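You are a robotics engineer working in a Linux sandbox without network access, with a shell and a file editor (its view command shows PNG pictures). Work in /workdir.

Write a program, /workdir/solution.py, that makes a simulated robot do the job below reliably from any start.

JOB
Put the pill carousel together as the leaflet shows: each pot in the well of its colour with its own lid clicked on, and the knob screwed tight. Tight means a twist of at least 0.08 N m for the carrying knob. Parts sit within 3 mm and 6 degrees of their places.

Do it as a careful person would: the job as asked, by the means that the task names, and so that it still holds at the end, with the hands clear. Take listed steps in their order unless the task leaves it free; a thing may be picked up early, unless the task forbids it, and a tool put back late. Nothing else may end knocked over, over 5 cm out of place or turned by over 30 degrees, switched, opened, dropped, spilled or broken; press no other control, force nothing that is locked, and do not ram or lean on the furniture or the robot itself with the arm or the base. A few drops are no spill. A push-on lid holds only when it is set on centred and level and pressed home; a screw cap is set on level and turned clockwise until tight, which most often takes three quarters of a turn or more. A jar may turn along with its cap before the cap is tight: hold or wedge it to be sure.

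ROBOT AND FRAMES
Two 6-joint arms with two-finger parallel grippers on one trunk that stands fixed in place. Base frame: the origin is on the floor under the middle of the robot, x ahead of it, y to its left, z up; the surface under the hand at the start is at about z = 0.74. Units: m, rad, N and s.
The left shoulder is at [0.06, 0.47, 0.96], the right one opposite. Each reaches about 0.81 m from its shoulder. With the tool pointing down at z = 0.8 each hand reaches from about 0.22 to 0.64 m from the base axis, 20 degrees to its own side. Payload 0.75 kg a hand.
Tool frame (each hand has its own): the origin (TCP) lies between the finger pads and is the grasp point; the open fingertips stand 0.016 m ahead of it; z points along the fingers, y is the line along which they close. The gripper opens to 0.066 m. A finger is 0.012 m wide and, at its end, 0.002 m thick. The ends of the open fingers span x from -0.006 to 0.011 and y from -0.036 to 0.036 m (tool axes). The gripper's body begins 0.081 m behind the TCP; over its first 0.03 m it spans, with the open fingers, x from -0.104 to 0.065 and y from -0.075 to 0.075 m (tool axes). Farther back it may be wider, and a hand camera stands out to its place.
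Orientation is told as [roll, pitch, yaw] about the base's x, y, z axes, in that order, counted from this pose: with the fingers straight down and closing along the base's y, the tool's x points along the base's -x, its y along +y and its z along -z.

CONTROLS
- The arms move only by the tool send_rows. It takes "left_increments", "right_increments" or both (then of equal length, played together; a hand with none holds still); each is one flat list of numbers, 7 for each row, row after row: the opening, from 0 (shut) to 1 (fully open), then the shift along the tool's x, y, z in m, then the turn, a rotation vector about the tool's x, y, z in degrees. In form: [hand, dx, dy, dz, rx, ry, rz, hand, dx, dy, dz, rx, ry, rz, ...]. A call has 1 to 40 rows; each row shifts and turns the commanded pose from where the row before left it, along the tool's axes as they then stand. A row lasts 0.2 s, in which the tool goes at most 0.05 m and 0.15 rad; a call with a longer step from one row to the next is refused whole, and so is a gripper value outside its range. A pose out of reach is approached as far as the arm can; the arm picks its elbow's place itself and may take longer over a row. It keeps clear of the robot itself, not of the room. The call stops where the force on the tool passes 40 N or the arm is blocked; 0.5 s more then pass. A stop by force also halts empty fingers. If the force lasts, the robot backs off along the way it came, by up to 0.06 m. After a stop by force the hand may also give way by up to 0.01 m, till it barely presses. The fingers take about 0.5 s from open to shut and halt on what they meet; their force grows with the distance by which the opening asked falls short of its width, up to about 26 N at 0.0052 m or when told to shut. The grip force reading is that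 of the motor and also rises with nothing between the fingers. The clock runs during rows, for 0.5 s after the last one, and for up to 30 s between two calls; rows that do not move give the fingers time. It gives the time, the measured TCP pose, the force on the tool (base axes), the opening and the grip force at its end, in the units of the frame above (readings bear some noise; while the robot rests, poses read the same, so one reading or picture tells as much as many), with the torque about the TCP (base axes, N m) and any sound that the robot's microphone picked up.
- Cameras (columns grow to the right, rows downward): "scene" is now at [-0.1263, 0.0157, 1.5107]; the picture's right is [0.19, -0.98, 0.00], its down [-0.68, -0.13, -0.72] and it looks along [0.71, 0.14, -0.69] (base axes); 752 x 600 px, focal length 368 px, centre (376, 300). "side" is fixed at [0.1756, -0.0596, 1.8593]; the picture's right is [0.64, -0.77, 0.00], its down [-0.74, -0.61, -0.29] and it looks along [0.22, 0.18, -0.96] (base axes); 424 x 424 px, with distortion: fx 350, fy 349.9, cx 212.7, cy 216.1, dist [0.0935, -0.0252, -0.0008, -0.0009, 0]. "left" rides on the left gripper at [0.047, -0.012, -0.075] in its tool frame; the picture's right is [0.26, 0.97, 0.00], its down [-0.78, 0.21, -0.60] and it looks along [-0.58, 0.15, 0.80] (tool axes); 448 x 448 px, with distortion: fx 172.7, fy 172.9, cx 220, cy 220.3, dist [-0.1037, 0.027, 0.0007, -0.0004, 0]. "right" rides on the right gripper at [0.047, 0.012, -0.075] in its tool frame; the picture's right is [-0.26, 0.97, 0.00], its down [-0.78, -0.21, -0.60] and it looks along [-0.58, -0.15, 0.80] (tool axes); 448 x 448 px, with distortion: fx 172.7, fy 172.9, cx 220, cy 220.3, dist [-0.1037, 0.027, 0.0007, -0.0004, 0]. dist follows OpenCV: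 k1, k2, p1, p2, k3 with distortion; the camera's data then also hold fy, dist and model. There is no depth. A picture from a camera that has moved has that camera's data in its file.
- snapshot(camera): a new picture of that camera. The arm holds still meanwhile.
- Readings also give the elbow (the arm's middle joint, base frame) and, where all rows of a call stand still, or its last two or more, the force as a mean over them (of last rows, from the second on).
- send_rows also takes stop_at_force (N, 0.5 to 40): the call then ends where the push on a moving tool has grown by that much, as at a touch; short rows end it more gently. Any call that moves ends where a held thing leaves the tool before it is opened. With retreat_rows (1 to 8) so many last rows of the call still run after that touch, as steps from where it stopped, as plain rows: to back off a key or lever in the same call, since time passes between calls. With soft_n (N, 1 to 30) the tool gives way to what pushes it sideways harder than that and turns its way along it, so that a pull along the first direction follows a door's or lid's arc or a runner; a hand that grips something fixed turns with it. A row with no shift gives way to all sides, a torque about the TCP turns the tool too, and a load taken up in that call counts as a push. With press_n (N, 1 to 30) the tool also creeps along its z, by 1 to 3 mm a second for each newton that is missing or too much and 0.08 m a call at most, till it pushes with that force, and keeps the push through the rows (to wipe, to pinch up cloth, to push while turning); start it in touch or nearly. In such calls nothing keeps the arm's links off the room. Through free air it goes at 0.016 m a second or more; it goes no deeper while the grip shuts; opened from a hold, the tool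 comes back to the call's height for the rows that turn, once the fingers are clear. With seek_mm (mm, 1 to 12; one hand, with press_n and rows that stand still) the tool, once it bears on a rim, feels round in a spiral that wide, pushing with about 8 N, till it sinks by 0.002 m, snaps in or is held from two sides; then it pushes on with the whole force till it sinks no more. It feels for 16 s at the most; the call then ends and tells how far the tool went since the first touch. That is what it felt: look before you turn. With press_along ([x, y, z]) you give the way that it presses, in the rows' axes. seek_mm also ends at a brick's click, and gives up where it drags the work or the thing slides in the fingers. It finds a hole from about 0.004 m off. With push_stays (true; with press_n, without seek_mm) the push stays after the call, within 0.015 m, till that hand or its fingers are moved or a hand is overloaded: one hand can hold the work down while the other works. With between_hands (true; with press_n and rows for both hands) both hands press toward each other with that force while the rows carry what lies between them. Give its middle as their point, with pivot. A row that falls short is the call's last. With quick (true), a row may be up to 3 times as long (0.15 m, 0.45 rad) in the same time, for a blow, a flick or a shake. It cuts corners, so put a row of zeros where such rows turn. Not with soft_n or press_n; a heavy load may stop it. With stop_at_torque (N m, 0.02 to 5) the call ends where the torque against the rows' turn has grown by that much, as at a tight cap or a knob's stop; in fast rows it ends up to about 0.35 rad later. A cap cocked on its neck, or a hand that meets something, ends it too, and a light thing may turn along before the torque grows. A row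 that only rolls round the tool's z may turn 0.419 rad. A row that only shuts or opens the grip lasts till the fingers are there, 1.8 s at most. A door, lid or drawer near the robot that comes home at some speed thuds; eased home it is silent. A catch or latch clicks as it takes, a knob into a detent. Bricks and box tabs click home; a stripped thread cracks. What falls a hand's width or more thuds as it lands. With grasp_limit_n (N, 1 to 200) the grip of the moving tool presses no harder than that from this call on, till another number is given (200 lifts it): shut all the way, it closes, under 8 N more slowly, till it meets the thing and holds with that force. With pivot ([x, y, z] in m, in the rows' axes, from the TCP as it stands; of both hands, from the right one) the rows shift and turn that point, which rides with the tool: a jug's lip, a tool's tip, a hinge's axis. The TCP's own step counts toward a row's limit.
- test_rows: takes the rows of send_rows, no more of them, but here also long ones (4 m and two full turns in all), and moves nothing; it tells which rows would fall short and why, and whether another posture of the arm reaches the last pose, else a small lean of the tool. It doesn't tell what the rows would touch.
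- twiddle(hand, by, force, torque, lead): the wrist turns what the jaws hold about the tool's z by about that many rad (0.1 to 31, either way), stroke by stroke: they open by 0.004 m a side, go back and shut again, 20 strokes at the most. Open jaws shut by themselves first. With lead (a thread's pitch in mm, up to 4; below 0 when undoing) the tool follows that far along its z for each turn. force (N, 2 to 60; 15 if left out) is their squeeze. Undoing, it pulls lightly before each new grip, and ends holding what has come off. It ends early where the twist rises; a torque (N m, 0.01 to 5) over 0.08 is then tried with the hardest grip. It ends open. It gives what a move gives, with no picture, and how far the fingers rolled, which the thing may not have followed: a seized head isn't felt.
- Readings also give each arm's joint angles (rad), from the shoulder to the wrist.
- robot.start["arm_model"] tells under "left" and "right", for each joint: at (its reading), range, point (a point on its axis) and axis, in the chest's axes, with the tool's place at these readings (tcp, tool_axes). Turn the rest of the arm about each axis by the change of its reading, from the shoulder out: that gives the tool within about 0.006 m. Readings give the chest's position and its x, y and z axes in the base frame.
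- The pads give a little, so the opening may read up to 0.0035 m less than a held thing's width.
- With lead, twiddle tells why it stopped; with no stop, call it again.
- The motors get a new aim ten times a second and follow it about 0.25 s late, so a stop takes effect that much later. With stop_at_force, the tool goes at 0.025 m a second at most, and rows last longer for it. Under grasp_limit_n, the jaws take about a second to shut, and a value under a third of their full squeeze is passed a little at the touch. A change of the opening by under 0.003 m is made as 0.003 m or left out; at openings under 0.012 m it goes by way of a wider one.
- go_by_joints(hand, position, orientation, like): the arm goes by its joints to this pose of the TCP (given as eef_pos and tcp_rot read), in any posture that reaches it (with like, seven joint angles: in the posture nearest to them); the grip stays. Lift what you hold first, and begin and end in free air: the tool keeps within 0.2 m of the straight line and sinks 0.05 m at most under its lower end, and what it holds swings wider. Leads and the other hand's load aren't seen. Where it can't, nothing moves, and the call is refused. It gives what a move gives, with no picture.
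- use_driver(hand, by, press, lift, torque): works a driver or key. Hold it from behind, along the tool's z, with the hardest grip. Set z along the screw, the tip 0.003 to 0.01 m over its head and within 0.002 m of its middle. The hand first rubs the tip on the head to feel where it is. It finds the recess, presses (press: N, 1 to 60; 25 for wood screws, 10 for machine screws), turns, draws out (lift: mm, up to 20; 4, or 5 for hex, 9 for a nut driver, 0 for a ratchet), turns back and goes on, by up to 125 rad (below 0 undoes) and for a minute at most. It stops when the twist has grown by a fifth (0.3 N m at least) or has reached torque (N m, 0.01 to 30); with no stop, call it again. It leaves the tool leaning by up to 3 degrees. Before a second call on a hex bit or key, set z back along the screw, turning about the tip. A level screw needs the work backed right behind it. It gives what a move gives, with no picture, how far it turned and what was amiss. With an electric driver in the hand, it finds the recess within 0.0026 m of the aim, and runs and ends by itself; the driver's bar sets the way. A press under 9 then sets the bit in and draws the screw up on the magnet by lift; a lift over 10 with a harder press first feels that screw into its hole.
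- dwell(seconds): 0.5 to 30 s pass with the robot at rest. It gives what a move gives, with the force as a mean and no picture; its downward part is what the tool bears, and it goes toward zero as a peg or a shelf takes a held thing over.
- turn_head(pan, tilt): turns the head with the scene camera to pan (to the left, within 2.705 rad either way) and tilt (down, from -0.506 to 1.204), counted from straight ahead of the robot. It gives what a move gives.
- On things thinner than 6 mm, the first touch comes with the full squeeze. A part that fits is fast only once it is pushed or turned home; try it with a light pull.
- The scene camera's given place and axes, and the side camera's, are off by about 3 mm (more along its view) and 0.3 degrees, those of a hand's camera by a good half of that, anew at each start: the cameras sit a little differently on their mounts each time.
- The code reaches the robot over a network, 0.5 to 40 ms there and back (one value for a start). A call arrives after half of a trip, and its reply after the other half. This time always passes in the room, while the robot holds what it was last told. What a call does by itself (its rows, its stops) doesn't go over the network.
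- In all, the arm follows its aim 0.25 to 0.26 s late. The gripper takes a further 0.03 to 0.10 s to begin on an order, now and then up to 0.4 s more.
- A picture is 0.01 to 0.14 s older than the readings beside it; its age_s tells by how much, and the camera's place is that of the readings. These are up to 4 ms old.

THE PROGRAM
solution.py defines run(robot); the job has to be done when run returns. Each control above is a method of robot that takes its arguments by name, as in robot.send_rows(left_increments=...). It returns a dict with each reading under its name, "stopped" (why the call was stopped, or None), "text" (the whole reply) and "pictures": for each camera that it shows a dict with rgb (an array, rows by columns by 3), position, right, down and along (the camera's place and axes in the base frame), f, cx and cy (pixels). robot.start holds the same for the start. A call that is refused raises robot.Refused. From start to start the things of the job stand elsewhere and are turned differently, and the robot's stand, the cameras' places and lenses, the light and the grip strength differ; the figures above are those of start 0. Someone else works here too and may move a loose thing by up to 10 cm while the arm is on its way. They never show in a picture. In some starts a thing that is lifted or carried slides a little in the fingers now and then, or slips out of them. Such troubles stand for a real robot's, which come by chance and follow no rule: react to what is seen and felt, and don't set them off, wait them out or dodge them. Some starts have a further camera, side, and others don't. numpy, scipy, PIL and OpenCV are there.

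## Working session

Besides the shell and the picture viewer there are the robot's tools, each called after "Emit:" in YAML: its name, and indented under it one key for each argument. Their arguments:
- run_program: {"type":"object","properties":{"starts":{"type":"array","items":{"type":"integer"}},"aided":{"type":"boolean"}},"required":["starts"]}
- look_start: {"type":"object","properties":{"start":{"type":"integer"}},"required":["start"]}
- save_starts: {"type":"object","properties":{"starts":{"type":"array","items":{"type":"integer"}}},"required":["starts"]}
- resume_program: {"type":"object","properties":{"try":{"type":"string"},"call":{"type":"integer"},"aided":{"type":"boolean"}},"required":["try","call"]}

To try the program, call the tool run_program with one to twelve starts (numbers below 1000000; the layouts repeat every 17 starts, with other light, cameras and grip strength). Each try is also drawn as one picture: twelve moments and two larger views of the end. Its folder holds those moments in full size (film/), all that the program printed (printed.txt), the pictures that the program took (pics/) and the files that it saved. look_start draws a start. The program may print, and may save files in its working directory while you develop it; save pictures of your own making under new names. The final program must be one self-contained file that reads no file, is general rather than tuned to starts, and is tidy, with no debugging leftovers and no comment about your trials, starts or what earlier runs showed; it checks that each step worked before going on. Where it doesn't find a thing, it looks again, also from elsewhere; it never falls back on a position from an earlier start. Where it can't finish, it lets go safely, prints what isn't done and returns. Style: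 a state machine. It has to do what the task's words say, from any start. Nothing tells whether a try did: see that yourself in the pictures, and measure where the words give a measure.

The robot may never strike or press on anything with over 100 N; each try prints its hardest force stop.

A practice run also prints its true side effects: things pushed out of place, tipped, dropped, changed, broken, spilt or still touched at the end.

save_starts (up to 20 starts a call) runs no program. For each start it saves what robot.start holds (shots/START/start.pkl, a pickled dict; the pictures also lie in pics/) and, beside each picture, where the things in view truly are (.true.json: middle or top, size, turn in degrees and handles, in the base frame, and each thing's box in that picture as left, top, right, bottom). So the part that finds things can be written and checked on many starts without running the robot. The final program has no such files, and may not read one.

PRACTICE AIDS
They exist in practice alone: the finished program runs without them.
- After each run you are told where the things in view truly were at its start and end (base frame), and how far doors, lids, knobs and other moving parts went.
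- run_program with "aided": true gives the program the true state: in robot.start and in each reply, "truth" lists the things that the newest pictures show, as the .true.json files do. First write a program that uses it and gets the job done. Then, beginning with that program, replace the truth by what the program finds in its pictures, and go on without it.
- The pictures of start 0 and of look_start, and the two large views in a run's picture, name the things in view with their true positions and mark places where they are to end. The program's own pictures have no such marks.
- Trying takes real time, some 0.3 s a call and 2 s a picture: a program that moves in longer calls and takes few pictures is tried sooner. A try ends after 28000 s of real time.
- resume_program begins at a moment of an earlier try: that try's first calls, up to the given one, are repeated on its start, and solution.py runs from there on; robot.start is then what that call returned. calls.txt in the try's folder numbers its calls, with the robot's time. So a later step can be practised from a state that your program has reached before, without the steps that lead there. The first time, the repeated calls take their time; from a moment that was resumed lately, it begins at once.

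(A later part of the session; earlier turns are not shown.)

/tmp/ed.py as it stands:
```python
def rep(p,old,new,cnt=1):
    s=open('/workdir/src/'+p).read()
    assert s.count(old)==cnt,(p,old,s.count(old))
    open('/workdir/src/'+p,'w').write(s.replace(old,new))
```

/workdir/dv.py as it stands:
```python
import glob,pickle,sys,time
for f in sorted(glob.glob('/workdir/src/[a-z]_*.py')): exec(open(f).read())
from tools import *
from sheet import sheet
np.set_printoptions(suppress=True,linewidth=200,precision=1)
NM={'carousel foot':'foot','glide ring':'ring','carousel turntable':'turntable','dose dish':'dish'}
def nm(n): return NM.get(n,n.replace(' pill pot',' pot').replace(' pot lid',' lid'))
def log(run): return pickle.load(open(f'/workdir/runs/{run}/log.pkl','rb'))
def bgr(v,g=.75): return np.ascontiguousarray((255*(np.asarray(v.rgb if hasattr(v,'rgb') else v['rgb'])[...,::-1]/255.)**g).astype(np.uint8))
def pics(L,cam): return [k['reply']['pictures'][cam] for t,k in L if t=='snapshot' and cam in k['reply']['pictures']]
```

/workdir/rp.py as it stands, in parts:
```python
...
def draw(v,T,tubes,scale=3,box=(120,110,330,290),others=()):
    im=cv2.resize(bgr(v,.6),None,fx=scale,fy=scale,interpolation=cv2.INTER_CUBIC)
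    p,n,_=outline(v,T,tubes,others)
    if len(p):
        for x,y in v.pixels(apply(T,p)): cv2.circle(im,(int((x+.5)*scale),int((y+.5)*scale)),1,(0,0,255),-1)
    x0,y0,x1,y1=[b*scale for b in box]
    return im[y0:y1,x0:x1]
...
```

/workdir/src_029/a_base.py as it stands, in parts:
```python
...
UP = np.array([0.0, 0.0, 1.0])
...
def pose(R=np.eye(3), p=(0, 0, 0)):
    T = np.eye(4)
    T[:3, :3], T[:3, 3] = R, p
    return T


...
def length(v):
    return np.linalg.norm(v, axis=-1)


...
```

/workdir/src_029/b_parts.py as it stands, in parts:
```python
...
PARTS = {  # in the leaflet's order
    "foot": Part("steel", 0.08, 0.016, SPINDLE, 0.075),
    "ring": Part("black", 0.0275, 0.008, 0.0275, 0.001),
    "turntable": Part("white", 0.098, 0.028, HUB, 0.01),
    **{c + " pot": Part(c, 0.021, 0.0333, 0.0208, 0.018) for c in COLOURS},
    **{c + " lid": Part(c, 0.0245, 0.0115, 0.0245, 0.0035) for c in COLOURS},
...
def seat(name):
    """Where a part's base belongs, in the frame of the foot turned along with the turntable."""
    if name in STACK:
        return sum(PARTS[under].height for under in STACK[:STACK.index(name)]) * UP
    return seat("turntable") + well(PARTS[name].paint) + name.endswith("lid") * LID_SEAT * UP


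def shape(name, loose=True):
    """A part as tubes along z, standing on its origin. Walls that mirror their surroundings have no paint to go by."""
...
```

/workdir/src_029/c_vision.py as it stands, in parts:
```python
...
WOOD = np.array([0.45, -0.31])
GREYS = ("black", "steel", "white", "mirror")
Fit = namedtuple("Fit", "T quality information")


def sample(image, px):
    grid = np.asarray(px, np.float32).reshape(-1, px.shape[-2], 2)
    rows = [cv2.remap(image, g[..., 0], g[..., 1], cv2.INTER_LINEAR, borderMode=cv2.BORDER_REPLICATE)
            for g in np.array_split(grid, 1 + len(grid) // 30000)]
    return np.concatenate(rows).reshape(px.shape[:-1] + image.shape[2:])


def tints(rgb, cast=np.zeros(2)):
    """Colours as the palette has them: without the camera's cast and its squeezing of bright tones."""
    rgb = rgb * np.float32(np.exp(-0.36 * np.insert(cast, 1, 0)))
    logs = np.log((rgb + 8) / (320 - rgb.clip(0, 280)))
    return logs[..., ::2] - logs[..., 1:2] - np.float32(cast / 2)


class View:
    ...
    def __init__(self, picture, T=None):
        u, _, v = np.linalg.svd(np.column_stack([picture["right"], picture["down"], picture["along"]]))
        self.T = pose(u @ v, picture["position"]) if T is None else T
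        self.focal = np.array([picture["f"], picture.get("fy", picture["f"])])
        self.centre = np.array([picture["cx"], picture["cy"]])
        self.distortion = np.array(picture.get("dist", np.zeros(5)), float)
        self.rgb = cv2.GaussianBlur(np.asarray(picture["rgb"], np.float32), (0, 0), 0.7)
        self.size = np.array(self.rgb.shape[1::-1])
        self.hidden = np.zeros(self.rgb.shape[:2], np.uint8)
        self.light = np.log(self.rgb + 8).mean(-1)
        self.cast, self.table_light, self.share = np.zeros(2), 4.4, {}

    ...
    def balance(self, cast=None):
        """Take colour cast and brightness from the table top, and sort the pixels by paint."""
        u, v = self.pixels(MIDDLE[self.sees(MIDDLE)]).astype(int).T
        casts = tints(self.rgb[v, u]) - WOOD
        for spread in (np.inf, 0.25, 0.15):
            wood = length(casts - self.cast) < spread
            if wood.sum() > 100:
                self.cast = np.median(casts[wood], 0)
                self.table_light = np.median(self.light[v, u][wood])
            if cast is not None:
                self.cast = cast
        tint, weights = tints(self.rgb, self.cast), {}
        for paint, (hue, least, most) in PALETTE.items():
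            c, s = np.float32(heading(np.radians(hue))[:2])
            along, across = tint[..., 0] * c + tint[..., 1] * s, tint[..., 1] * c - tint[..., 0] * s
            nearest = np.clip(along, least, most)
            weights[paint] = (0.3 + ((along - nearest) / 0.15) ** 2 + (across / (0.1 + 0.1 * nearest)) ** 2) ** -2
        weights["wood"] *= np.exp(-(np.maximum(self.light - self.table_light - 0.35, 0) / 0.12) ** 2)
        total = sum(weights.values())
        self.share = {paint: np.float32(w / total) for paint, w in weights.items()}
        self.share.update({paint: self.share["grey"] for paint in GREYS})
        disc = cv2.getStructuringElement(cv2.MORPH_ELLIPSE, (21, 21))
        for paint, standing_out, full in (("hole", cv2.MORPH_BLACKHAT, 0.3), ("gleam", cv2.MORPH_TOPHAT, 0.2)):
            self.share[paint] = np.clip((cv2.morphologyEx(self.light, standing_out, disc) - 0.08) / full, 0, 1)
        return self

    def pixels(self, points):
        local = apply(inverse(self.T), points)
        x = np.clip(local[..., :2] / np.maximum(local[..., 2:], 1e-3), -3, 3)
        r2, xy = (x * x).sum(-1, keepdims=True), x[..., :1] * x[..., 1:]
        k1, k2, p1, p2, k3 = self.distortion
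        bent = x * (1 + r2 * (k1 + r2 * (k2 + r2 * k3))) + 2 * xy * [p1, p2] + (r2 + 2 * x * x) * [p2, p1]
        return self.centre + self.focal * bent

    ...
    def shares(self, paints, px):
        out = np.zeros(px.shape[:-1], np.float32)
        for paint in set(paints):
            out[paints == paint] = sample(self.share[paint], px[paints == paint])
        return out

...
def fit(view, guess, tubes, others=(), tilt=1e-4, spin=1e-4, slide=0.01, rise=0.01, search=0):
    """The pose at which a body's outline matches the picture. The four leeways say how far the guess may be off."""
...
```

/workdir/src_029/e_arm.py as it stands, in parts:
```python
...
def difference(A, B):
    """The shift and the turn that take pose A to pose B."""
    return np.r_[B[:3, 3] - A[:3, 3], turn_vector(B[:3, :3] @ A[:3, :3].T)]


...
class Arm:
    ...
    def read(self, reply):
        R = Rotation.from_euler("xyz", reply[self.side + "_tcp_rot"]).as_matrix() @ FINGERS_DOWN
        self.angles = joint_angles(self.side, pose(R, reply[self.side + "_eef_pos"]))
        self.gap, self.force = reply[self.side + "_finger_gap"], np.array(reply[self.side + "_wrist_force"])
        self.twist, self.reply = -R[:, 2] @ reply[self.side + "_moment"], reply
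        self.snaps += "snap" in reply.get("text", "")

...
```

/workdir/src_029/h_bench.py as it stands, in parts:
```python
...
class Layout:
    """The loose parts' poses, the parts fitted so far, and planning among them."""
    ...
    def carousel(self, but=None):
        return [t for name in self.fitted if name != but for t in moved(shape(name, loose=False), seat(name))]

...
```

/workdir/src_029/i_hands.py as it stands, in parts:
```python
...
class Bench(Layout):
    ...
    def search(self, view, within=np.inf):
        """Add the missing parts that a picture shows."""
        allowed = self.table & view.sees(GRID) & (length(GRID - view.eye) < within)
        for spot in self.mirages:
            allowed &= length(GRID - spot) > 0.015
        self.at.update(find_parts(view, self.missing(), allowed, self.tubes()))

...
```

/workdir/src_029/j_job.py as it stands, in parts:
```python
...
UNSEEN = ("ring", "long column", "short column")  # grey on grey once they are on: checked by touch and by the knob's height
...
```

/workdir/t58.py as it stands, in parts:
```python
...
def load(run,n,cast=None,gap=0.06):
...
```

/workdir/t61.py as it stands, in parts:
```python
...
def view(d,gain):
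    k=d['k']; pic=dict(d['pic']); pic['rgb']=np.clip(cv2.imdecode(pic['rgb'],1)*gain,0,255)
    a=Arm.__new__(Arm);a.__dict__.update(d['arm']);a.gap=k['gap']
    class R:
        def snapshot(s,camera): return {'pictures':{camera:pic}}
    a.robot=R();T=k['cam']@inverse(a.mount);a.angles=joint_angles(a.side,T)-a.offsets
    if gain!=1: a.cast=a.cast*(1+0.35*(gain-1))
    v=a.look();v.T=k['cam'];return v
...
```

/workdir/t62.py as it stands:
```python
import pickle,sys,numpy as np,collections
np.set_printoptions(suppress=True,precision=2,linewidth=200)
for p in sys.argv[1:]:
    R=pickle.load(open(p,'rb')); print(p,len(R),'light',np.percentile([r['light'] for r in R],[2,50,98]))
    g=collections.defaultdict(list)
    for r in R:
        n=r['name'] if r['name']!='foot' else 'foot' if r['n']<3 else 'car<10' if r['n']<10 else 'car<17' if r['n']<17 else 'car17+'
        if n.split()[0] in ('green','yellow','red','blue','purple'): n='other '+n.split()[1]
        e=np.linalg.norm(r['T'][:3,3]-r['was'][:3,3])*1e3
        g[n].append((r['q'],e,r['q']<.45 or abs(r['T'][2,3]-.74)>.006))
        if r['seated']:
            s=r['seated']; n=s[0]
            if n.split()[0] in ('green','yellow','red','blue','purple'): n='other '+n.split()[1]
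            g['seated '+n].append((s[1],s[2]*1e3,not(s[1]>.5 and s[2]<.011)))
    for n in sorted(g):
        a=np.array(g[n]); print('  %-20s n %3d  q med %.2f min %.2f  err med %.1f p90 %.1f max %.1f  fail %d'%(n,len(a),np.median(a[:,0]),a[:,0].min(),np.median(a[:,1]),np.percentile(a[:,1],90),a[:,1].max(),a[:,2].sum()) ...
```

```bash
cd /workdir && PYTHONPATH=. python3 - <<'E'
from ed import rep
rep('c_vision.py','''GREYS = ("black", "steel", "white", "mirror")
''','''GREYS = ("black", "steel", "white", "mirror")
WASHED = {"orange": ("yellow",), "pink": ("purple", "grey")}  # what a paint may look like in glare
''')
rep('c_vision.py','''self.cast, self.table_light, self.share = np.zeros(2), 4.4, {}''','''self.cast, self.table_light, self.share, self.washed = np.zeros(2), 4.4, {}, {}''')
rep('c_vision.py','''        tint, weights = tints(self.rgb, self.cast), {}
''','''        glare = np.clip((self.rgb - 232) / 16, 0, 1)
        tint, weights = tints(self.rgb, self.cast) * (1 - glare.min(-1, keepdims=True)), {}
''')
rep('c_vision.py','''        disc = cv2.getStructuringElement(cv2.MORPH_ELLIPSE, (21, 21))
''','''        self.washed = {paint: self.share[paint] + 0.65 * glare[..., 0] * sum(self.share[look] for look in looks)
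                       for paint, looks in WASHED.items()}
        disc = cv2.getStructuringElement(cv2.MORPH_ELLIPSE, (21, 21))
''')
rep('c_vision.py','''sample(self.share[paint], px[paints == paint])''','''sample(self.washed.get(paint, self.share[paint]), px[paints == paint])''')
E
python3 t58.py; python3 t61.py src 1 1 /tmp/new1.pkl & python3 t61.py src 1.45 1 /tmp/new145.pkl; wait; python3 t62.py /tmp/new1.pkl /tmp/new145.pkl
```

```text
[ 0.2 -0.1]
272_left q 1.00 [646.5 192.6 742.3] 97
280_left q 1.00 [646.2 192.4 742.5] 94
288_left q 1.00 [646.4 192.4 742.4] 96
296_left q 1.00 [646.7 192.4 742.6] 94
304_left q 1.00 [646.5 192.3 742.5] 94
547_left q 0.63 [409.8 123.8 740.4] 312
552_left q 0.68 [409.9 123.6 740.6] 301
558_left q 0.77 [410.  123.7 741.6] 426
558_left dish q 0.95 [408.7 124.7 835.2] 41
560_left q 0.73 [410.  124.  741.8] 399
560_left dish q 0.97 [408.7 125.  835.4] 41
/tmp/new1.pkl 896 light [4.29 4.57 4.91]
  car17+               n 119  q med 0.77 min 0.68  err med 0.0 p90 0.0 max 0.1  fail 0
  car<10               n 227  q med 0.85 min 0.64  err med 0.0 p90 0.0 max 0.1  fail 0
  car<17               n 200  q med 0.81 min 0.66  err med 0.0 p90 0.0 max 0.1  fail 0
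  dish                 n  14  q med 0.98 min 0.86  err med 0.0 p90 0.0 max 0.0  fail 0
  foot                 n  60  q med 1.00 min 0.89  err med 0.0 p90 0.0 max 0.0  fail 0
  knob                 n  18  q med 0.95 min 0.00  err med 0.0 p90 0.0 max 0.0  fail 1
  long column          n  16  q med 0.98 min 0.91  err med 0.0 p90 0.0 max 0.0  fail 0
  orange lid           n  15  q med 0.98 min 0.07  err med 0.0 p90 0.0 max 0.0  fail 1
  orange pot           n  15  q med 1.00 min 0.00  err med 0.0 p90 0.0 max 0.0  fail 1
  other lid            n  65  q med 0.97 min 0.84  err med 0.0 p90 0.0 max 0.0  fail 0
  other pot            n  71  q med 1.00 min 0.84  err med 0.0 p90 0.0 max 0.0  fail 0
  pink lid             n  14  q med 0.99 min 0.94  err med 0.0 p90 0.0 max 0.0  fail 0
  pink pot             n  14  q med 1.00 min 0.94  err med 0.0 p90 0.0 max 0.0  fail 0
  ring                 n  21  q med 0.97 min 0.00  err med 0.0 p90 0.0 max 0.0  fail 1
  seated dish          n  13  q med 0.95 min 0.83  err med 2.1 p90 2.8 max 3.1  fail 0
  seated knob          n  13  q med 0.83 min 0.67  err med 1.3 p90 1.8 max 1.9  fail 0
  seated orange lid    n  13  q med 0.96 min 0.89  err med 0.6 p90 1.0 max 1.1  fail 0
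  seated orange pot    n  23  q med 0.92 min 0.00  err med 0.9 p90 1.4 max 2.4  fail 3
  seated other lid     n  82  q med 0.97 min 0.00  err med 0.7 p90 1.4 max 4.0  fail 6
  seated other pot     n  82  q med 0.93 min 0.00  err med 0.9 p90 1.6 max 4.5  fail 3
  seated pink lid      n  13  q med 0.95 min 0.89  err med 0.6 p90 2.1 max 2.5  fail 0
  seated pink pot      n  14  q med 0.86 min 0.70  err med 1.5 p90 5.0 max 12.2  fail 1
  seated turntable     n  31  q med 0.87 min 0.68  err med 0.1 p90 0.2 max 0.3  fail 0
  short column         n  13  q med 0.96 min 0.86  err med 0.0 p90 0.0 max 0.0  fail 0
  turntable            n  14  q med 0.90 min 0.81  err med 0.0 p90 0.0 max 0.0  fail 0
/tmp/new145.pkl 896 light [4.57 4.9  5.31]
  car17+               n 119  q med 0.76 min 0.52  err med 0.4 p90 0.7 max 1.0  fail 0
  car<10               n 227  q med 0.83 min 0.43  err med 0.1 p90 0.4 max 1.0  fail 1
  car<17               n 200  q med 0.81 min 0.65  err med 0.2 p90 0.6 max 1.0  fail 0
  dish                 n  14  q med 0.90 min 0.80  err med 0.5 p90 0.9 max 1.2  fail 0
  foot                 n  60  q med 1.00 min 0.90  err med 0.0 p90 0.1 max 0.2  fail 0
  knob                 n  18  q med 0.95 min 0.00  err med 0.1 p90 0.5 max 0.9  fail 1
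  long column          n  16  q med 0.98 min 0.90  err med 0.0 p90 0.0 max 0.1  fail 0
  orange lid           n  15  q med 0.98 min 0.05  err med 0.3 p90 0.8 max 17.3  fail 1
  orange pot           n  15  q med 1.00 min 0.00  err med 0.4 p90 0.7 max 1.4  fail 1
  other lid            n  65  q med 0.97 min 0.81  err med 0.2 p90 0.8 max 1.1  fail 0
  other pot            n  71  q med 1.00 min 0.83  err med 0.2 p90 0.9 max 2.2  fail 0
  pink lid             n  14  q med 1.00 min 0.95  err med 0.3 p90 0.7 max 0.8  fail 0
  pink pot             n  14  q med 1.00 min 0.90  err med 0.4 p90 0.8 max 1.1  fail 0
  ring                 n  21  q med 0.97 min 0.00  err med 0.0 p90 0.1 max 0.3  fail 1
  seated dish          n  13  q med 0.95 min 0.93  err med 2.7 p90 3.6 max 3.9  fail 0
  seated knob          n  13  q med 0.83 min 0.64  err med 1.0 p90 1.5 max 1.7  fail 0
  seated orange lid    n  13  q med 0.98 min 0.73  err med 0.8 p90 1.1 max 1.2  fail 0
  seated orange pot    n  23  q med 0.87 min 0.00  err med 1.3 p90 2.2 max 2.8  fail 4
  seated other lid     n  82  q med 0.95 min 0.00  err med 0.8 p90 1.6 max 2.8  fail 7
  seated other pot     n  82  q med 0.89 min 0.00  err med 1.2 p90 2.5 max 7.9  fail 5
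  seated pink lid      n  13  q med 0.91 min 0.68  err med 0.9 p90 2.6 max 5.4  fail 0
  seated pink pot      n  14  q med 0.71 min 0.48  err med 5.0 p90 7.9 max 9.5  fail 1
  seated turntable     n  31  q med 0.83 min 0.43  err med 0.1 p90 0.2 max 0.3  fail 1
  short column         n  13  q med 0.96 min 0.85  err med 0.0 p90 0.1 max 0.1  fail 0
  turntable            n  14  q med 0.84 min 0.76  err med 0.1 p90 0.1 max 0.3  fail 0
```

View /tmp/last.png

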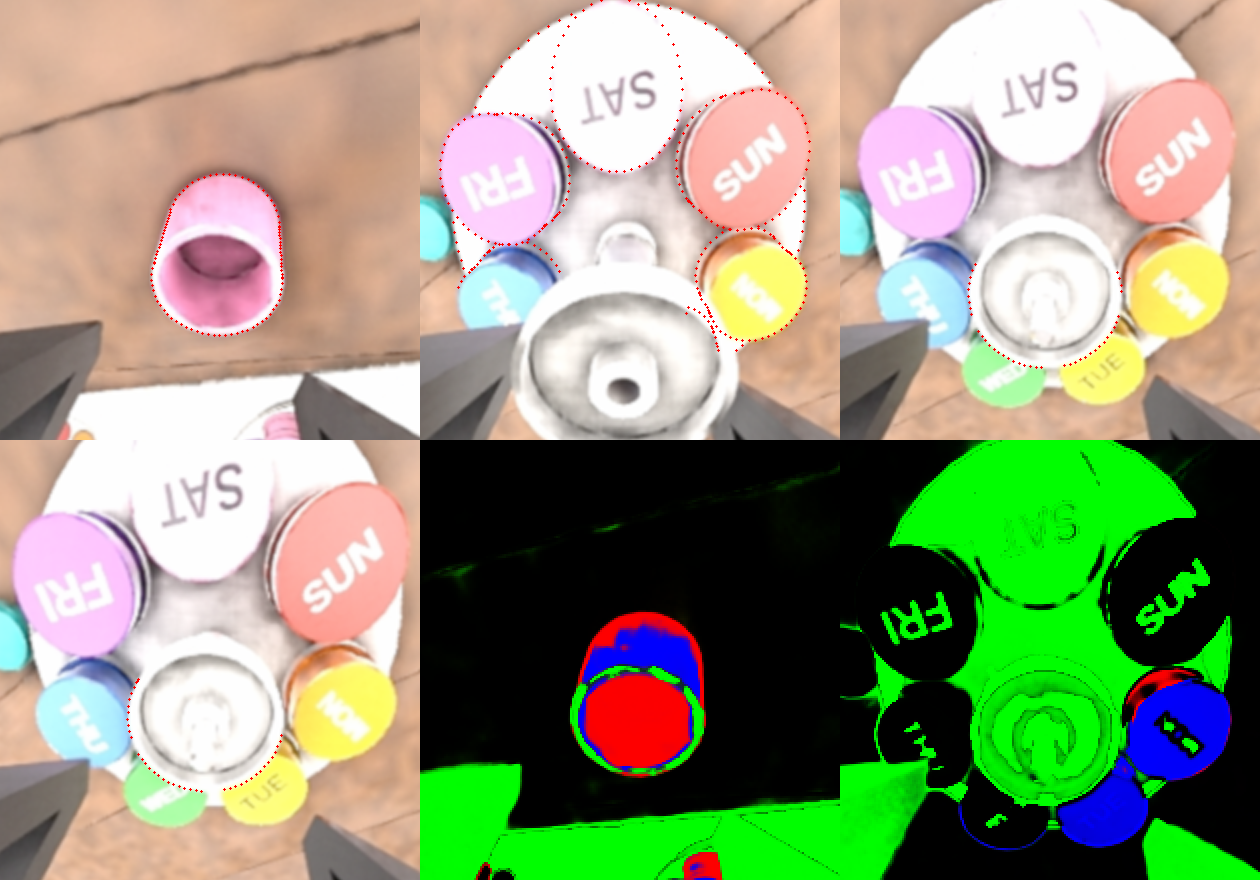

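```bash
cd /workdir && cat > t64.py <<'E'
import sys; sys.argv=['', 'src','1','1','x']
exec(open('t61.py').read().split("if __name__")[0])
data=pickle.load(open('/tmp/reg.pkl','rb')); tiles=[]
for gain,p,cnt in ((1,'/tmp/new1.pkl',4),(1.45,'/tmp/new145.pkl',4)):
    R=[r for r in pickle.load(open(p,'rb')) if r['seated']]
    print([(r['i'],r['seated'][0],round(r['seated'][1],2),round(r['seated'][2]*1e3,1)) for r in R if not(r['seated'][1]>.5 and r['seated'][2]<.011)])
    pk=sorted([r for r in R if r['seated'][0]=='pink pot'],key=lambda r:-r['seated'][2])[:cnt]
    for r in pk:
        d=data[r['i']]; v=view(d,gain); L=Layout([]); L.fitted=d['k']['fitted']; last=L.fitted[-1]
        T=r['T']@pose(p=seat(last)); rest=[(r['T'],L.carousel(but=last))]
        s=fit(v,T,shape(last,loose=False),rest,tilt=0.02, slide=0.002, rise=0.003, search=6)
        print(gain,r['run'],'q %.2f'%s.quality,difference(T,s.T)*1e3)
        x,y=v.pixels(T[:3,3]+.025*UP).astype(int); x=np.clip(x,60,388); y=np.clip(y,60,388)
        tiles.append(draw(v,s.T,shape(last,loose=False),3,(x-60,y-60,x+60,y+60),rest))
cv2.imwrite('/tmp/last.png',np.vstack([np.hstack(tiles[:4]),np.hstack(tiles[4:])]))
E
python3 t64.py
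```

```text
[(174, 'green lid', 0.0, np.float64(0.0)), (175, 'green lid', 0.0, np.float64(0.0)), (301, 'pink pot', 0.7, np.float64(12.2)), (494, 'yellow pot', 0.0, np.float64(0.0)), (581, 'green lid', 0.0, np.float64(0.0)), (582, 'green lid', 0.0, np.float64(0.0)), (765, 'yellow pot', 0.0, np.float64(0.0)), (771, 'orange pot', 0.0, np.float64(0.0)), (776, 'red pot', 0.0, np.float64(0.0)), (790, 'green lid', 0.0, np.float64(0.0)), (791, 'green lid', 0.0, np.float64(0.0)), (843, 'orange pot', 0.0, np.float64(0.0)), (844, 'orange pot', 0.0, np.float64(0.0))]
1 029_start680003 q 0.70 [-8.5 -1.3  8.6 22.4 -7.7  0. ]
1 029_start680016 q 0.82 [-3.5 -0.2  3.7 26.6 -6.7  0. ]
1 029_start680015 q 0.75 [-3.   0.5  3.7 25.7 -1.   0. ]
1 029_start850008 q 0.74 [ -2.6  -0.4   3.3 -24.1 -19.    0. ]
[(19, 'orange pot', 0.0, np.float64(0.0)), (174, 'green lid', 0.0, np.float64(0.0)), (175, 'green lid', 0.0, np.float64(0.0)), (494, 'yellow pot', 0.0, np.float64(0.0)), (555, 'turntable', 0.43, np.float64(0.2)), (571, 'pink pot', 0.48, np.float64(9.5)), (581, 'green lid', 0.0, np.float64(0.0)), (582, 'green lid', 0.0, np.float64(0.0)), (765, 'yellow pot', 0.0, np.float64(0.0)), (766, 'yellow pot', 0.5, np.float64(1.9)), (771, 'orange pot', 0.0, np.float64(0.0)), (776, 'red pot', 0.0, np.float64(0.0)), (777, 'red pot', 0.0, np.float64(0.0)), (790, 'green lid', 0.0, np.float64(0.0)), (791, 'green lid', 0.0, np.float64(0.0)), (809, 'blue lid', 0.32, np.float64(1.6)), (843, 'orange pot', 0.0, np.float64(0.0)), (844, 'orange pot', 0.0, np.float64(0.0))]
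1.45 029_start680014 q 0.48 [-6.9  2.5  6.1 63.7 23.5  0. ]
1.45 029_start680001 q 0.75 [ -4.7  -0.1   6.6 -27.5 -23.3   0. ]
1.45 029_start680004 q 0.59 [ -4.5   0.8   5.7  -8.  -17.5   0. ]
1.45 029_start680012 q 0.51 [ -5.    0.1   5.3 -15.6 -16.1   0. ]
```

View /tmp/last.png

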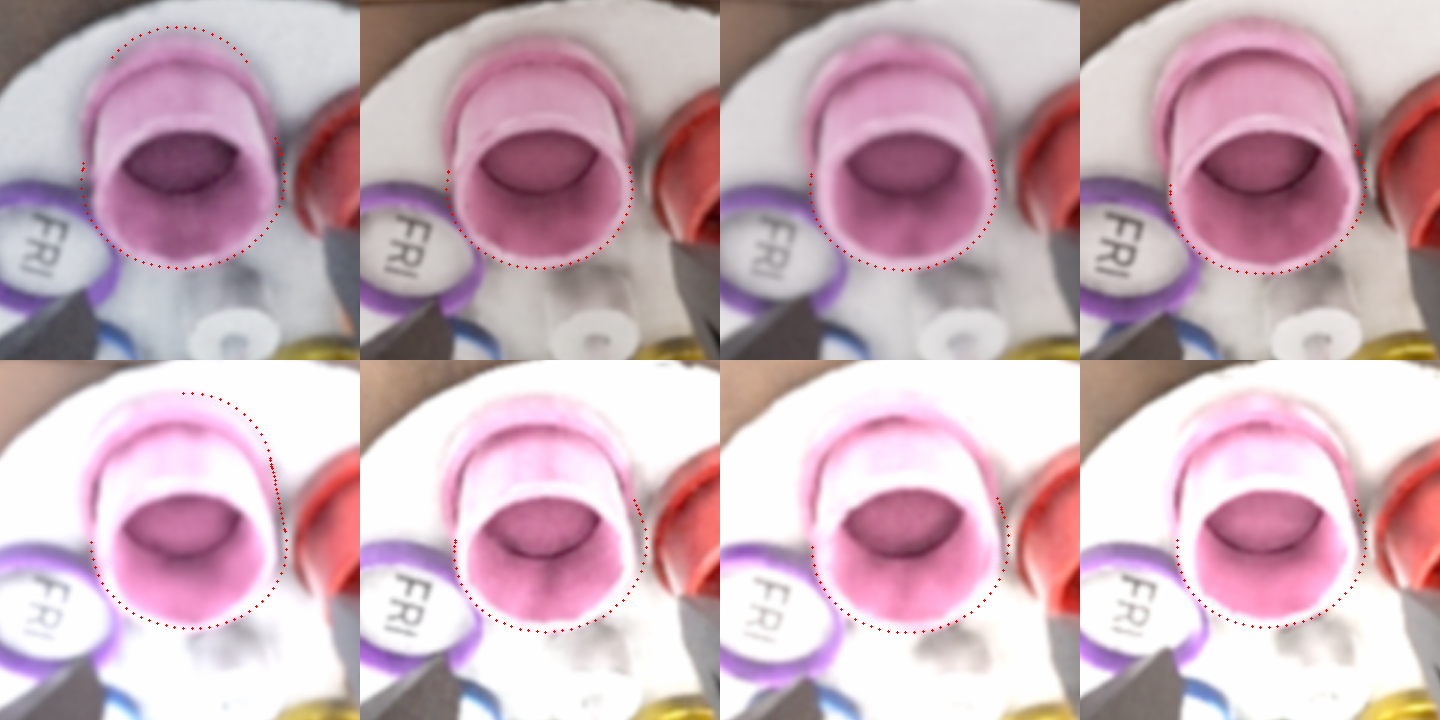

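```bash
cd /workdir && cat > t65.py <<'E'
import sys; gain=float(sys.argv[1]); sys.argv=['', 'src','1','1','x']
exec(open('t61.py').read().split("if __name__")[0])
data=pickle.load(open('/tmp/reg.pkl','rb'))
R=[r for r in pickle.load(open('/tmp/new1.pkl' if gain==1 else '/tmp/new145.pkl','rb')) if r['seated'] and r['seated'][0]!='turntable']
V={'now':dict(tilt=0.02, slide=0.002, rise=0.003, search=6),'stiff':dict(tilt=0.003, slide=0.0005, rise=0.0003, search=0),'mid':dict(tilt=0.01, slide=0.001, rise=0.0005, search=4)}
g=collections.defaultdict(list); seen=set()
for r in R:
    d=data[r['i']]; fitted=d['k']['fitted']
    if (r['run'],len(fitted)) in seen: continue
    seen.add((r['run'],len(fitted)))
    v=view(d,gain); L=Layout([]); L.fitted=fitted
    nxt=[n for n in PARTS if n not in fitted][:1]
    for name,pos in [(fitted[-1],True)]+[(n,False) for n in nxt if n not in UNSEEN]:
        T=r['T']@pose(p=seat(name)); rest=[(r['T'],L.carousel(but=name))]
        row=[]
        for k,lee in V.items():
            s=fit(v,T,shape(name,loose=False),rest,**lee); row+=[s.quality,length(s.T[:3,3]-T[:3,3])*1e3]
        n=name if name.split()[0] not in ('green','yellow','red','blue','purple') else 'other '+name.split()[1]
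        g[pos,n].append(row)
for k in sorted(g):
    a=np.array(g[k]); f=np.min if k[0] else np.max
    print(k,len(a),'  '.join('%s q %.2f/%.2f e %.1f pass %d'%(n,np.median(a[:,2*i]),f(a[:,2*i]),a[:,2*i+1].max(),((a[:,2*i]>.5)&(a[:,2*i+1]<11)).sum()) for i,n in enumerate(V)))
E
python3 t65.py 1 > /tmp/o1 & python3 t65.py 1.45 > /tmp/o2; wait; cat /tmp/o1; echo; cat /tmp/o2
```

```text
(False, 'orange lid') 13 now q 0.42/0.61 e 10.5 pass 1  stiff q 0.20/0.31 e 3.6 pass 0  mid q 0.32/0.48 e 5.3 pass 0
(False, 'orange pot') 13 now q 0.00/0.90 e 15.6 pass 0  stiff q 0.15/0.25 e 0.6 pass 0  mid q 0.07/0.20 e 1.9 pass 0
(False, 'other lid') 65 now q 0.41/0.64 e 15.4 pass 9  stiff q 0.19/0.46 e 3.7 pass 0  mid q 0.32/0.59 e 6.0 pass 2
(False, 'other pot') 52 now q 0.00/1.00 e 16.1 pass 0  stiff q 0.00/0.38 e 0.7 pass 0  mid q 0.07/0.36 e 3.3 pass 0
(False, 'pink lid') 13 now q 0.57/0.67 e 13.1 pass 6  stiff q 0.32/0.46 e 3.6 pass 0  mid q 0.43/0.63 e 5.3 pass 5
(False, 'pink pot') 13 now q 0.00/0.34 e 8.3 pass 0  stiff q 0.09/0.33 e 0.5 pass 0  mid q 0.10/0.38 e 2.8 pass 0
(True, 'dish') 13 now q 0.95/0.83 e 3.1 pass 13  stiff q 0.95/0.92 e 1.0 pass 13  mid q 0.95/0.85 e 3.2 pass 13
(True, 'knob') 13 now q 0.83/0.67 e 1.9 pass 13  stiff q 0.79/0.69 e 0.6 pass 13  mid q 0.80/0.70 e 0.8 pass 13
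(True, 'orange lid') 13 now q 0.96/0.89 e 1.1 pass 13  stiff q 0.96/0.89 e 0.8 pass 13  mid q 0.96/0.89 e 0.8 pass 13
(True, 'orange pot') 13 now q 0.90/0.75 e 2.4 pass 13  stiff q 0.93/0.77 e 0.9 pass 13  mid q 0.90/0.81 e 1.0 pass 13
(True, 'other lid') 65 now q 0.98/0.88 e 2.3 pass 65  stiff q 0.98/0.88 e 1.0 pass 65  mid q 0.98/0.88 e 1.4 pass 65
(True, 'other pot') 65 now q 0.94/0.67 e 4.5 pass 65  stiff q 0.93/0.60 e 1.3 pass 65  mid q 0.93/0.63 e 1.3 pass 65
(True, 'pink lid') 13 now q 0.95/0.89 e 2.5 pass 13  stiff q 0.93/0.87 e 1.0 pass 13  mid q 0.95/0.89 e 1.5 pass 13
(True, 'pink pot') 13 now q 0.85/0.70 e 12.2 pass 12  stiff q 0.92/0.80 e 1.0 pass 13  mid q 0.92/0.82 e 1.2 pass 13

(False, 'orange lid') 13 now q 0.42/0.61 e 10.5 pass 1  stiff q 0.20/0.31 e 3.6 pass 0  mid q 0.32/0.48 e 5.3 pass 0
(False, 'orange pot') 13 now q 0.00/0.90 e 15.6 pass 0  stiff q 0.15/0.25 e 0.6 pass 0  mid q 0.07/0.20 e 1.9 pass 0
(False, 'other lid') 65 now q 0.41/0.64 e 15.4 pass 9  stiff q 0.19/0.46 e 3.7 pass 0  mid q 0.32/0.59 e 6.0 pass 2
(False, 'other pot') 52 now q 0.00/1.00 e 16.1 pass 0  stiff q 0.00/0.38 e 0.7 pass 0  mid q 0.07/0.36 e 3.3 pass 0
(False, 'pink lid') 13 now q 0.57/0.67 e 13.1 pass 6  stiff q 0.32/0.46 e 3.6 pass 0  mid q 0.43/0.63 e 5.3 pass 5
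(False, 'pink pot') 13 now q 0.00/0.34 e 8.3 pass 0  stiff q 0.09/0.33 e 0.5 pass 0  mid q 0.10/0.38 e 2.8 pass 0
(True, 'dish') 13 now q 0.95/0.83 e 3.1 pass 13  stiff q 0.95/0.92 e 1.0 pass 13  mid q 0.95/0.85 e 3.2 pass 13
(True, 'knob') 13 now q 0.83/0.67 e 1.9 pass 13  stiff q 0.79/0.69 e 0.6 pass 13  mid q 0.80/0.70 e 0.8 pass 13
(True, 'orange lid') 13 now q 0.96/0.89 e 1.1 pass 13  stiff q 0.96/0.89 e 0.8 pass 13  mid q 0.96/0.89 e 0.8 pass 13
(True, 'orange pot') 13 now q 0.90/0.75 e 2.4 pass 13  stiff q 0.93/0.77 e 0.9 pass 13  mid q 0.90/0.81 e 1.0 pass 13
(True, 'other lid') 65 now q 0.98/0.88 e 2.3 pass 65  stiff q 0.98/0.88 e 1.0 pass 65  mid q 0.98/0.88 e 1.4 pass 65
(True, 'other pot') 65 now q 0.94/0.67 e 4.5 pass 65  stiff q 0.93/0.60 e 1.3 pass 65  mid q 0.93/0.63 e 1.3 pass 65
(True, 'pink lid') 13 now q 0.95/0.89 e 2.5 pass 13  stiff q 0.93/0.87 e 1.0 pass 13  mid q 0.95/0.89 e 1.5 pass 13
(True, 'pink pot') 13 now q 0.85/0.70 e 12.2 pass 12  stiff q 0.92/0.80 e 1.0 pass 13  mid q 0.92/0.82 e 1.2 pass 13
```

```bash
cd /workdir && sed -i 's/^import sys; gain=float(sys.argv\[1\]);/import sys; G=float(sys.argv[1]);/; s/^data=pickle.load/gain=G; data=pickle.load/' t65.py && python3 t65.py 1.45 > /tmp/o2 & cd /workdir; (python3 t61.py src 0.6 2 /tmp/new06.pkl; python3 t62.py /tmp/new06.pkl) > /tmp/o1; wait; cat /tmp/o2 /tmp/o1
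```

```text
(False, 'orange lid') 13 now q 0.37/0.50 e 13.6 pass 0  stiff q 0.12/0.31 e 3.3 pass 0  mid q 0.30/0.48 e 5.3 pass 0
(False, 'orange pot') 13 now q 0.00/0.67 e 16.2 pass 0  stiff q 0.00/0.20 e 0.9 pass 0  mid q 0.06/0.27 e 1.1 pass 0
(False, 'other lid') 65 now q 0.42/0.70 e 14.7 pass 11  stiff q 0.19/0.43 e 3.3 pass 0  mid q 0.29/0.55 e 5.9 pass 1
(False, 'other pot') 52 now q 0.00/1.00 e 16.9 pass 0  stiff q 0.00/0.44 e 0.7 pass 0  mid q 0.07/0.33 e 7.9 pass 0
(False, 'pink lid') 13 now q 0.59/0.71 e 14.8 pass 7  stiff q 0.25/0.35 e 2.9 pass 0  mid q 0.35/0.67 e 5.6 pass 1
(False, 'pink pot') 13 now q 0.30/0.56 e 10.4 pass 2  stiff q 0.22/0.40 e 2.7 pass 0  mid q 0.28/0.47 e 5.5 pass 0
(True, 'dish') 13 now q 0.95/0.93 e 3.9 pass 13  stiff q 0.95/0.84 e 1.1 pass 13  mid q 0.95/0.83 e 1.9 pass 13
(True, 'knob') 13 now q 0.83/0.64 e 1.7 pass 13  stiff q 0.79/0.64 e 0.8 pass 13  mid q 0.81/0.68 e 1.0 pass 13
(True, 'orange lid') 13 now q 0.98/0.73 e 1.2 pass 13  stiff q 0.98/0.80 e 0.9 pass 13  mid q 0.96/0.82 e 1.1 pass 13
(True, 'orange pot') 13 now q 0.85/0.68 e 2.8 pass 13  stiff q 0.87/0.60 e 1.0 pass 13  mid q 0.87/0.65 e 1.2 pass 13
(True, 'other lid') 65 now q 0.95/0.32 e 2.5 pass 64  stiff q 0.95/0.37 e 1.0 pass 64  mid q 0.96/0.39 e 1.4 pass 64
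(True, 'other pot') 65 now q 0.90/0.64 e 7.9 pass 65  stiff q 0.89/0.60 e 1.3 pass 65  mid q 0.90/0.60 e 1.6 pass 65
(True, 'pink lid') 13 now q 0.91/0.68 e 5.4 pass 13  stiff q 0.91/0.73 e 1.1 pass 13  mid q 0.91/0.70 e 1.6 pass 13
(True, 'pink pot') 13 now q 0.73/0.48 e 9.5 pass 12  stiff q 0.79/0.64 e 1.1 pass 13  mid q 0.79/0.65 e 1.2 pass 13
/tmp/new06.pkl 448 light [3.85 4.12 4.4 ]
  car17+               n  62  q med 0.76 min 0.65  err med 0.1 p90 0.1 max 0.3  fail 0
  car<10               n 114  q med 0.82 min 0.67  err med 0.0 p90 0.1 max 0.5  fail 0
  car<17               n  98  q med 0.77 min 0.64  err med 0.1 p90 0.2 max 0.5  fail 0
  dish                 n  10  q med 0.96 min 0.87  err med 0.0 p90 0.0 max 0.0  fail 0
  foot                 n  29  q med 1.00 min 0.89  err med 0.0 p90 0.0 max 0.1  fail 0
  knob                 n  10  q med 0.97 min 0.90  err med 0.0 p90 0.1 max 0.1  fail 0
  long column          n   5  q med 0.97 min 0.93  err med 0.0 p90 0.0 max 0.1  fail 0
  orange lid           n   8  q med 0.97 min 0.72  err med 0.0 p90 0.1 max 0.1  fail 0
  orange pot           n   5  q med 0.98 min 0.00  err med 0.0 p90 0.0 max 0.0  fail 1
  other lid            n  30  q med 0.97 min 0.84  err med 0.0 p90 0.1 max 0.1  fail 0
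  other pot            n  38  q med 1.00 min 0.93  err med 0.0 p90 0.0 max 0.1  fail 0
  pink lid             n  10  q med 0.99 min 0.93  err med 0.0 p90 0.1 max 0.1  fail 0
  pink pot             n   7  q med 1.00 min 0.99  err med 0.0 p90 0.0 max 0.0  fail 0
  ring                 n  11  q med 0.97 min 0.00  err med 0.0 p90 0.1 max 0.1  fail 1
  seated dish          n   9  q med 0.93 min 0.88  err med 2.1 p90 2.5 max 3.2  fail 0
  seated knob          n   6  q med 0.86 min 0.79  err med 1.2 p90 1.4 max 1.5  fail 0
  seated orange lid    n   8  q med 0.89 min 0.76  err med 0.7 p90 1.1 max 1.2  fail 0
  seated orange pot    n   9  q med 0.78 min 0.00  err med 1.2 p90 4.0 max 6.2  fail 3
  seated other lid     n  39  q med 0.93 min 0.00  err med 0.7 p90 1.8 max 3.9  fail 3
  seated other pot     n  42  q med 0.94 min 0.00  err med 1.0 p90 1.8 max 3.1  fail 2
  seated pink lid      n   9  q med 0.95 min 0.89  err med 0.6 p90 1.7 max 2.2  fail 0
  seated pink pot      n   8  q med 0.90 min 0.72  err med 1.2 p90 2.1 max 3.3  fail 0
  seated turntable     n  16  q med 0.85 min 0.74  err med 0.1 p90 0.1 max 0.2  fail 0
  short column         n   4  q med 0.94 min 0.92  err med 0.0 p90 0.0 max 0.0  fail 0
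  turntable            n   7  q med 0.88 min 0.80  err med 0.0 p90 0.0 max 0.0  fail 0
```

```bash
cd /workdir && PYTHONPATH=. python3 - <<'E'
from ed import rep
rep('c_vision.py','''WASHED = {"orange": ("yellow",), "pink": ("purple", "grey")}  # what a paint may look like in glare''','''WASHED = {"orange": ["yellow"], "pink": ["purple", "grey"], "purple": ["pink"], "blue": ["teal"]}  # looks in glare''')
rep('c_vision.py','''0.65 * glare[..., 0] * sum''','''0.65 * glare.max(-1) * sum''')
E
python3 - <<'E'
s=open('/workdir/t65.py').read()
s=s.replace(",'mid':dict(tilt=0.01, slide=0.001, rise=0.0005, search=4)","")
s=s.replace("row+=[s.quality,length(s.T[:3,3]-T[:3,3])*1e3]","row+=[s.quality,length(s.T[:3,3]-T[:3,3])*1e3]; dz=(s.T[2,3]-T[2,3])*1e3 if k=='now' else dz")
s=s.replace("g[pos,n].append(row)","g[pos,n].append(row+[dz])")
s+="""    ok=(a[:,0]>.5)&(a[:,1]<11); print('      dz of passes',np.sort(a[ok,-1])[[0,-1]] if ok.any() else '', 'new passes',((a[:,2]>.5)|ok&(a[:,-1]>-3)).sum())\n"""
open('/workdir/t65.py','w').write(s)
E
python3 t65.py 1 > /tmp/o1 & python3 t65.py 1.45 > /tmp/o2; wait; paste - - < /tmp/o1; echo; paste - - < /tmp/o2; grep -h "seated" runs/02[3-9]*/dev.txt | awk '{print}' | python3 -c "
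import sys,re,numpy as np
for l in sys.stdin:
    m=re.search(r'seated (.*?) q (\S+) \[(.*?)\]',l)
    d=np.array(m[3].split(),float)
    if d[2]<-2.5 or (d[2]>3.5 and 'pot' not in m[1]) or float(m[2])<.6: print(l.strip()[:190])
"
```

```text
(False, 'orange lid') 13 now q 0.42/0.61 e 10.5 pass 1  stiff q 0.20/0.31 e 3.6 pass 0	      dz of passes [-6.6 -6.6] new passes 0
(False, 'orange pot') 13 now q 0.00/0.90 e 15.6 pass 0  stiff q 0.15/0.25 e 0.6 pass 0	      dz of passes  new passes 0
(False, 'other lid') 65 now q 0.41/0.64 e 15.4 pass 9  stiff q 0.19/0.46 e 3.7 pass 0	      dz of passes [-6.9 -3.4] new passes 0
(False, 'other pot') 52 now q 0.00/1.00 e 16.1 pass 0  stiff q 0.00/0.38 e 0.7 pass 0	      dz of passes  new passes 0
(False, 'pink lid') 13 now q 0.57/0.67 e 13.1 pass 6  stiff q 0.32/0.46 e 3.6 pass 0	      dz of passes [-10.   -8.5] new passes 0
(False, 'pink pot') 13 now q 0.00/0.58 e 8.3 pass 1  stiff q 0.11/0.50 e 1.3 pass 0	      dz of passes [2.7 2.7] new passes 1
(True, 'dish') 13 now q 0.95/0.83 e 3.1 pass 13  stiff q 0.95/0.92 e 1.0 pass 13	      dz of passes [-1.   2.6] new passes 13
(True, 'knob') 13 now q 0.83/0.67 e 1.9 pass 13  stiff q 0.79/0.69 e 0.6 pass 13	      dz of passes [-0.3  1.9] new passes 13
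(True, 'orange lid') 13 now q 0.96/0.89 e 1.1 pass 13  stiff q 0.96/0.89 e 0.8 pass 13	      dz of passes [-0.7  0.7] new passes 13
(True, 'orange pot') 13 now q 0.90/0.75 e 2.4 pass 13  stiff q 0.93/0.77 e 0.9 pass 13	      dz of passes [0.  1.6] new passes 13
(True, 'other lid') 65 now q 0.98/0.88 e 2.3 pass 65  stiff q 0.98/0.88 e 1.0 pass 65	      dz of passes [-1.   0.8] new passes 65
(True, 'other pot') 65 now q 0.94/0.67 e 4.5 pass 65  stiff q 0.93/0.60 e 1.3 pass 65	      dz of passes [-1.   3.6] new passes 65
(True, 'pink lid') 13 now q 0.95/0.89 e 2.5 pass 13  stiff q 0.93/0.87 e 1.0 pass 13	      dz of passes [-0.4  1.4] new passes 13
(True, 'pink pot') 13 now q 0.85/0.70 e 12.2 pass 12  stiff q 0.92/0.80 e 1.0 pass 13	      dz of passes [0.1 3.7] new passes 13

(False, 'orange lid') 13 now q 0.37/0.50 e 13.6 pass 0  stiff q 0.12/0.31 e 3.3 pass 0	      dz of passes  new passes 0
(False, 'orange pot') 13 now q 0.00/0.67 e 16.2 pass 0  stiff q 0.00/0.20 e 0.9 pass 0	      dz of passes  new passes 0
(False, 'other lid') 65 now q 0.41/0.68 e 14.7 pass 9  stiff q 0.19/0.43 e 3.3 pass 0	      dz of passes [-10.2  -3.9] new passes 0
(False, 'other pot') 52 now q 0.00/1.00 e 16.9 pass 0  stiff q 0.00/0.44 e 0.7 pass 0	      dz of passes  new passes 0
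(False, 'pink lid') 13 now q 0.59/0.71 e 14.8 pass 8  stiff q 0.25/0.35 e 2.9 pass 0	      dz of passes [-10.6  -2.7] new passes 1
(False, 'pink pot') 13 now q 0.40/0.59 e 10.4 pass 3  stiff q 0.22/0.45 e 2.7 pass 0	      dz of passes [-6.8  2.8] new passes 1
(True, 'dish') 13 now q 0.95/0.93 e 3.9 pass 13  stiff q 0.95/0.84 e 1.1 pass 13	      dz of passes [1.3 3.4] new passes 13
(True, 'knob') 13 now q 0.83/0.64 e 1.7 pass 13  stiff q 0.79/0.64 e 0.8 pass 13	      dz of passes [-0.6  1.6] new passes 13
(True, 'orange lid') 13 now q 0.98/0.73 e 1.2 pass 13  stiff q 0.98/0.80 e 0.9 pass 13	      dz of passes [-0.   0.7] new passes 13
(True, 'orange pot') 13 now q 0.85/0.68 e 2.8 pass 13  stiff q 0.87/0.60 e 1.0 pass 13	      dz of passes [0.4 1.9] new passes 13
(True, 'other lid') 65 now q 0.96/0.81 e 2.5 pass 65  stiff q 0.95/0.80 e 1.0 pass 65	      dz of passes [-1.2  1. ] new passes 65
(True, 'other pot') 65 now q 0.91/0.65 e 4.3 pass 65  stiff q 0.89/0.58 e 1.3 pass 65	      dz of passes [-1.2  3.4] new passes 65
(True, 'pink lid') 13 now q 0.91/0.61 e 5.4 pass 13  stiff q 0.89/0.71 e 1.1 pass 13	      dz of passes [-0.1  3.4] new passes 13
(True, 'pink pot') 13 now q 0.73/0.48 e 9.5 pass 12  stiff q 0.79/0.64 e 1.1 pass 13	      dz of passes [-0.2  6.6] new passes 13
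[346.7] seated pink pot q 0.79 [  4.74   2.32  -6.31 -38.81 -15.44  -0.01] T[0.303, -0.015, 0.786]/0/-86.0 T[0.364, 0.012, 0.778]/0/-116.0
```

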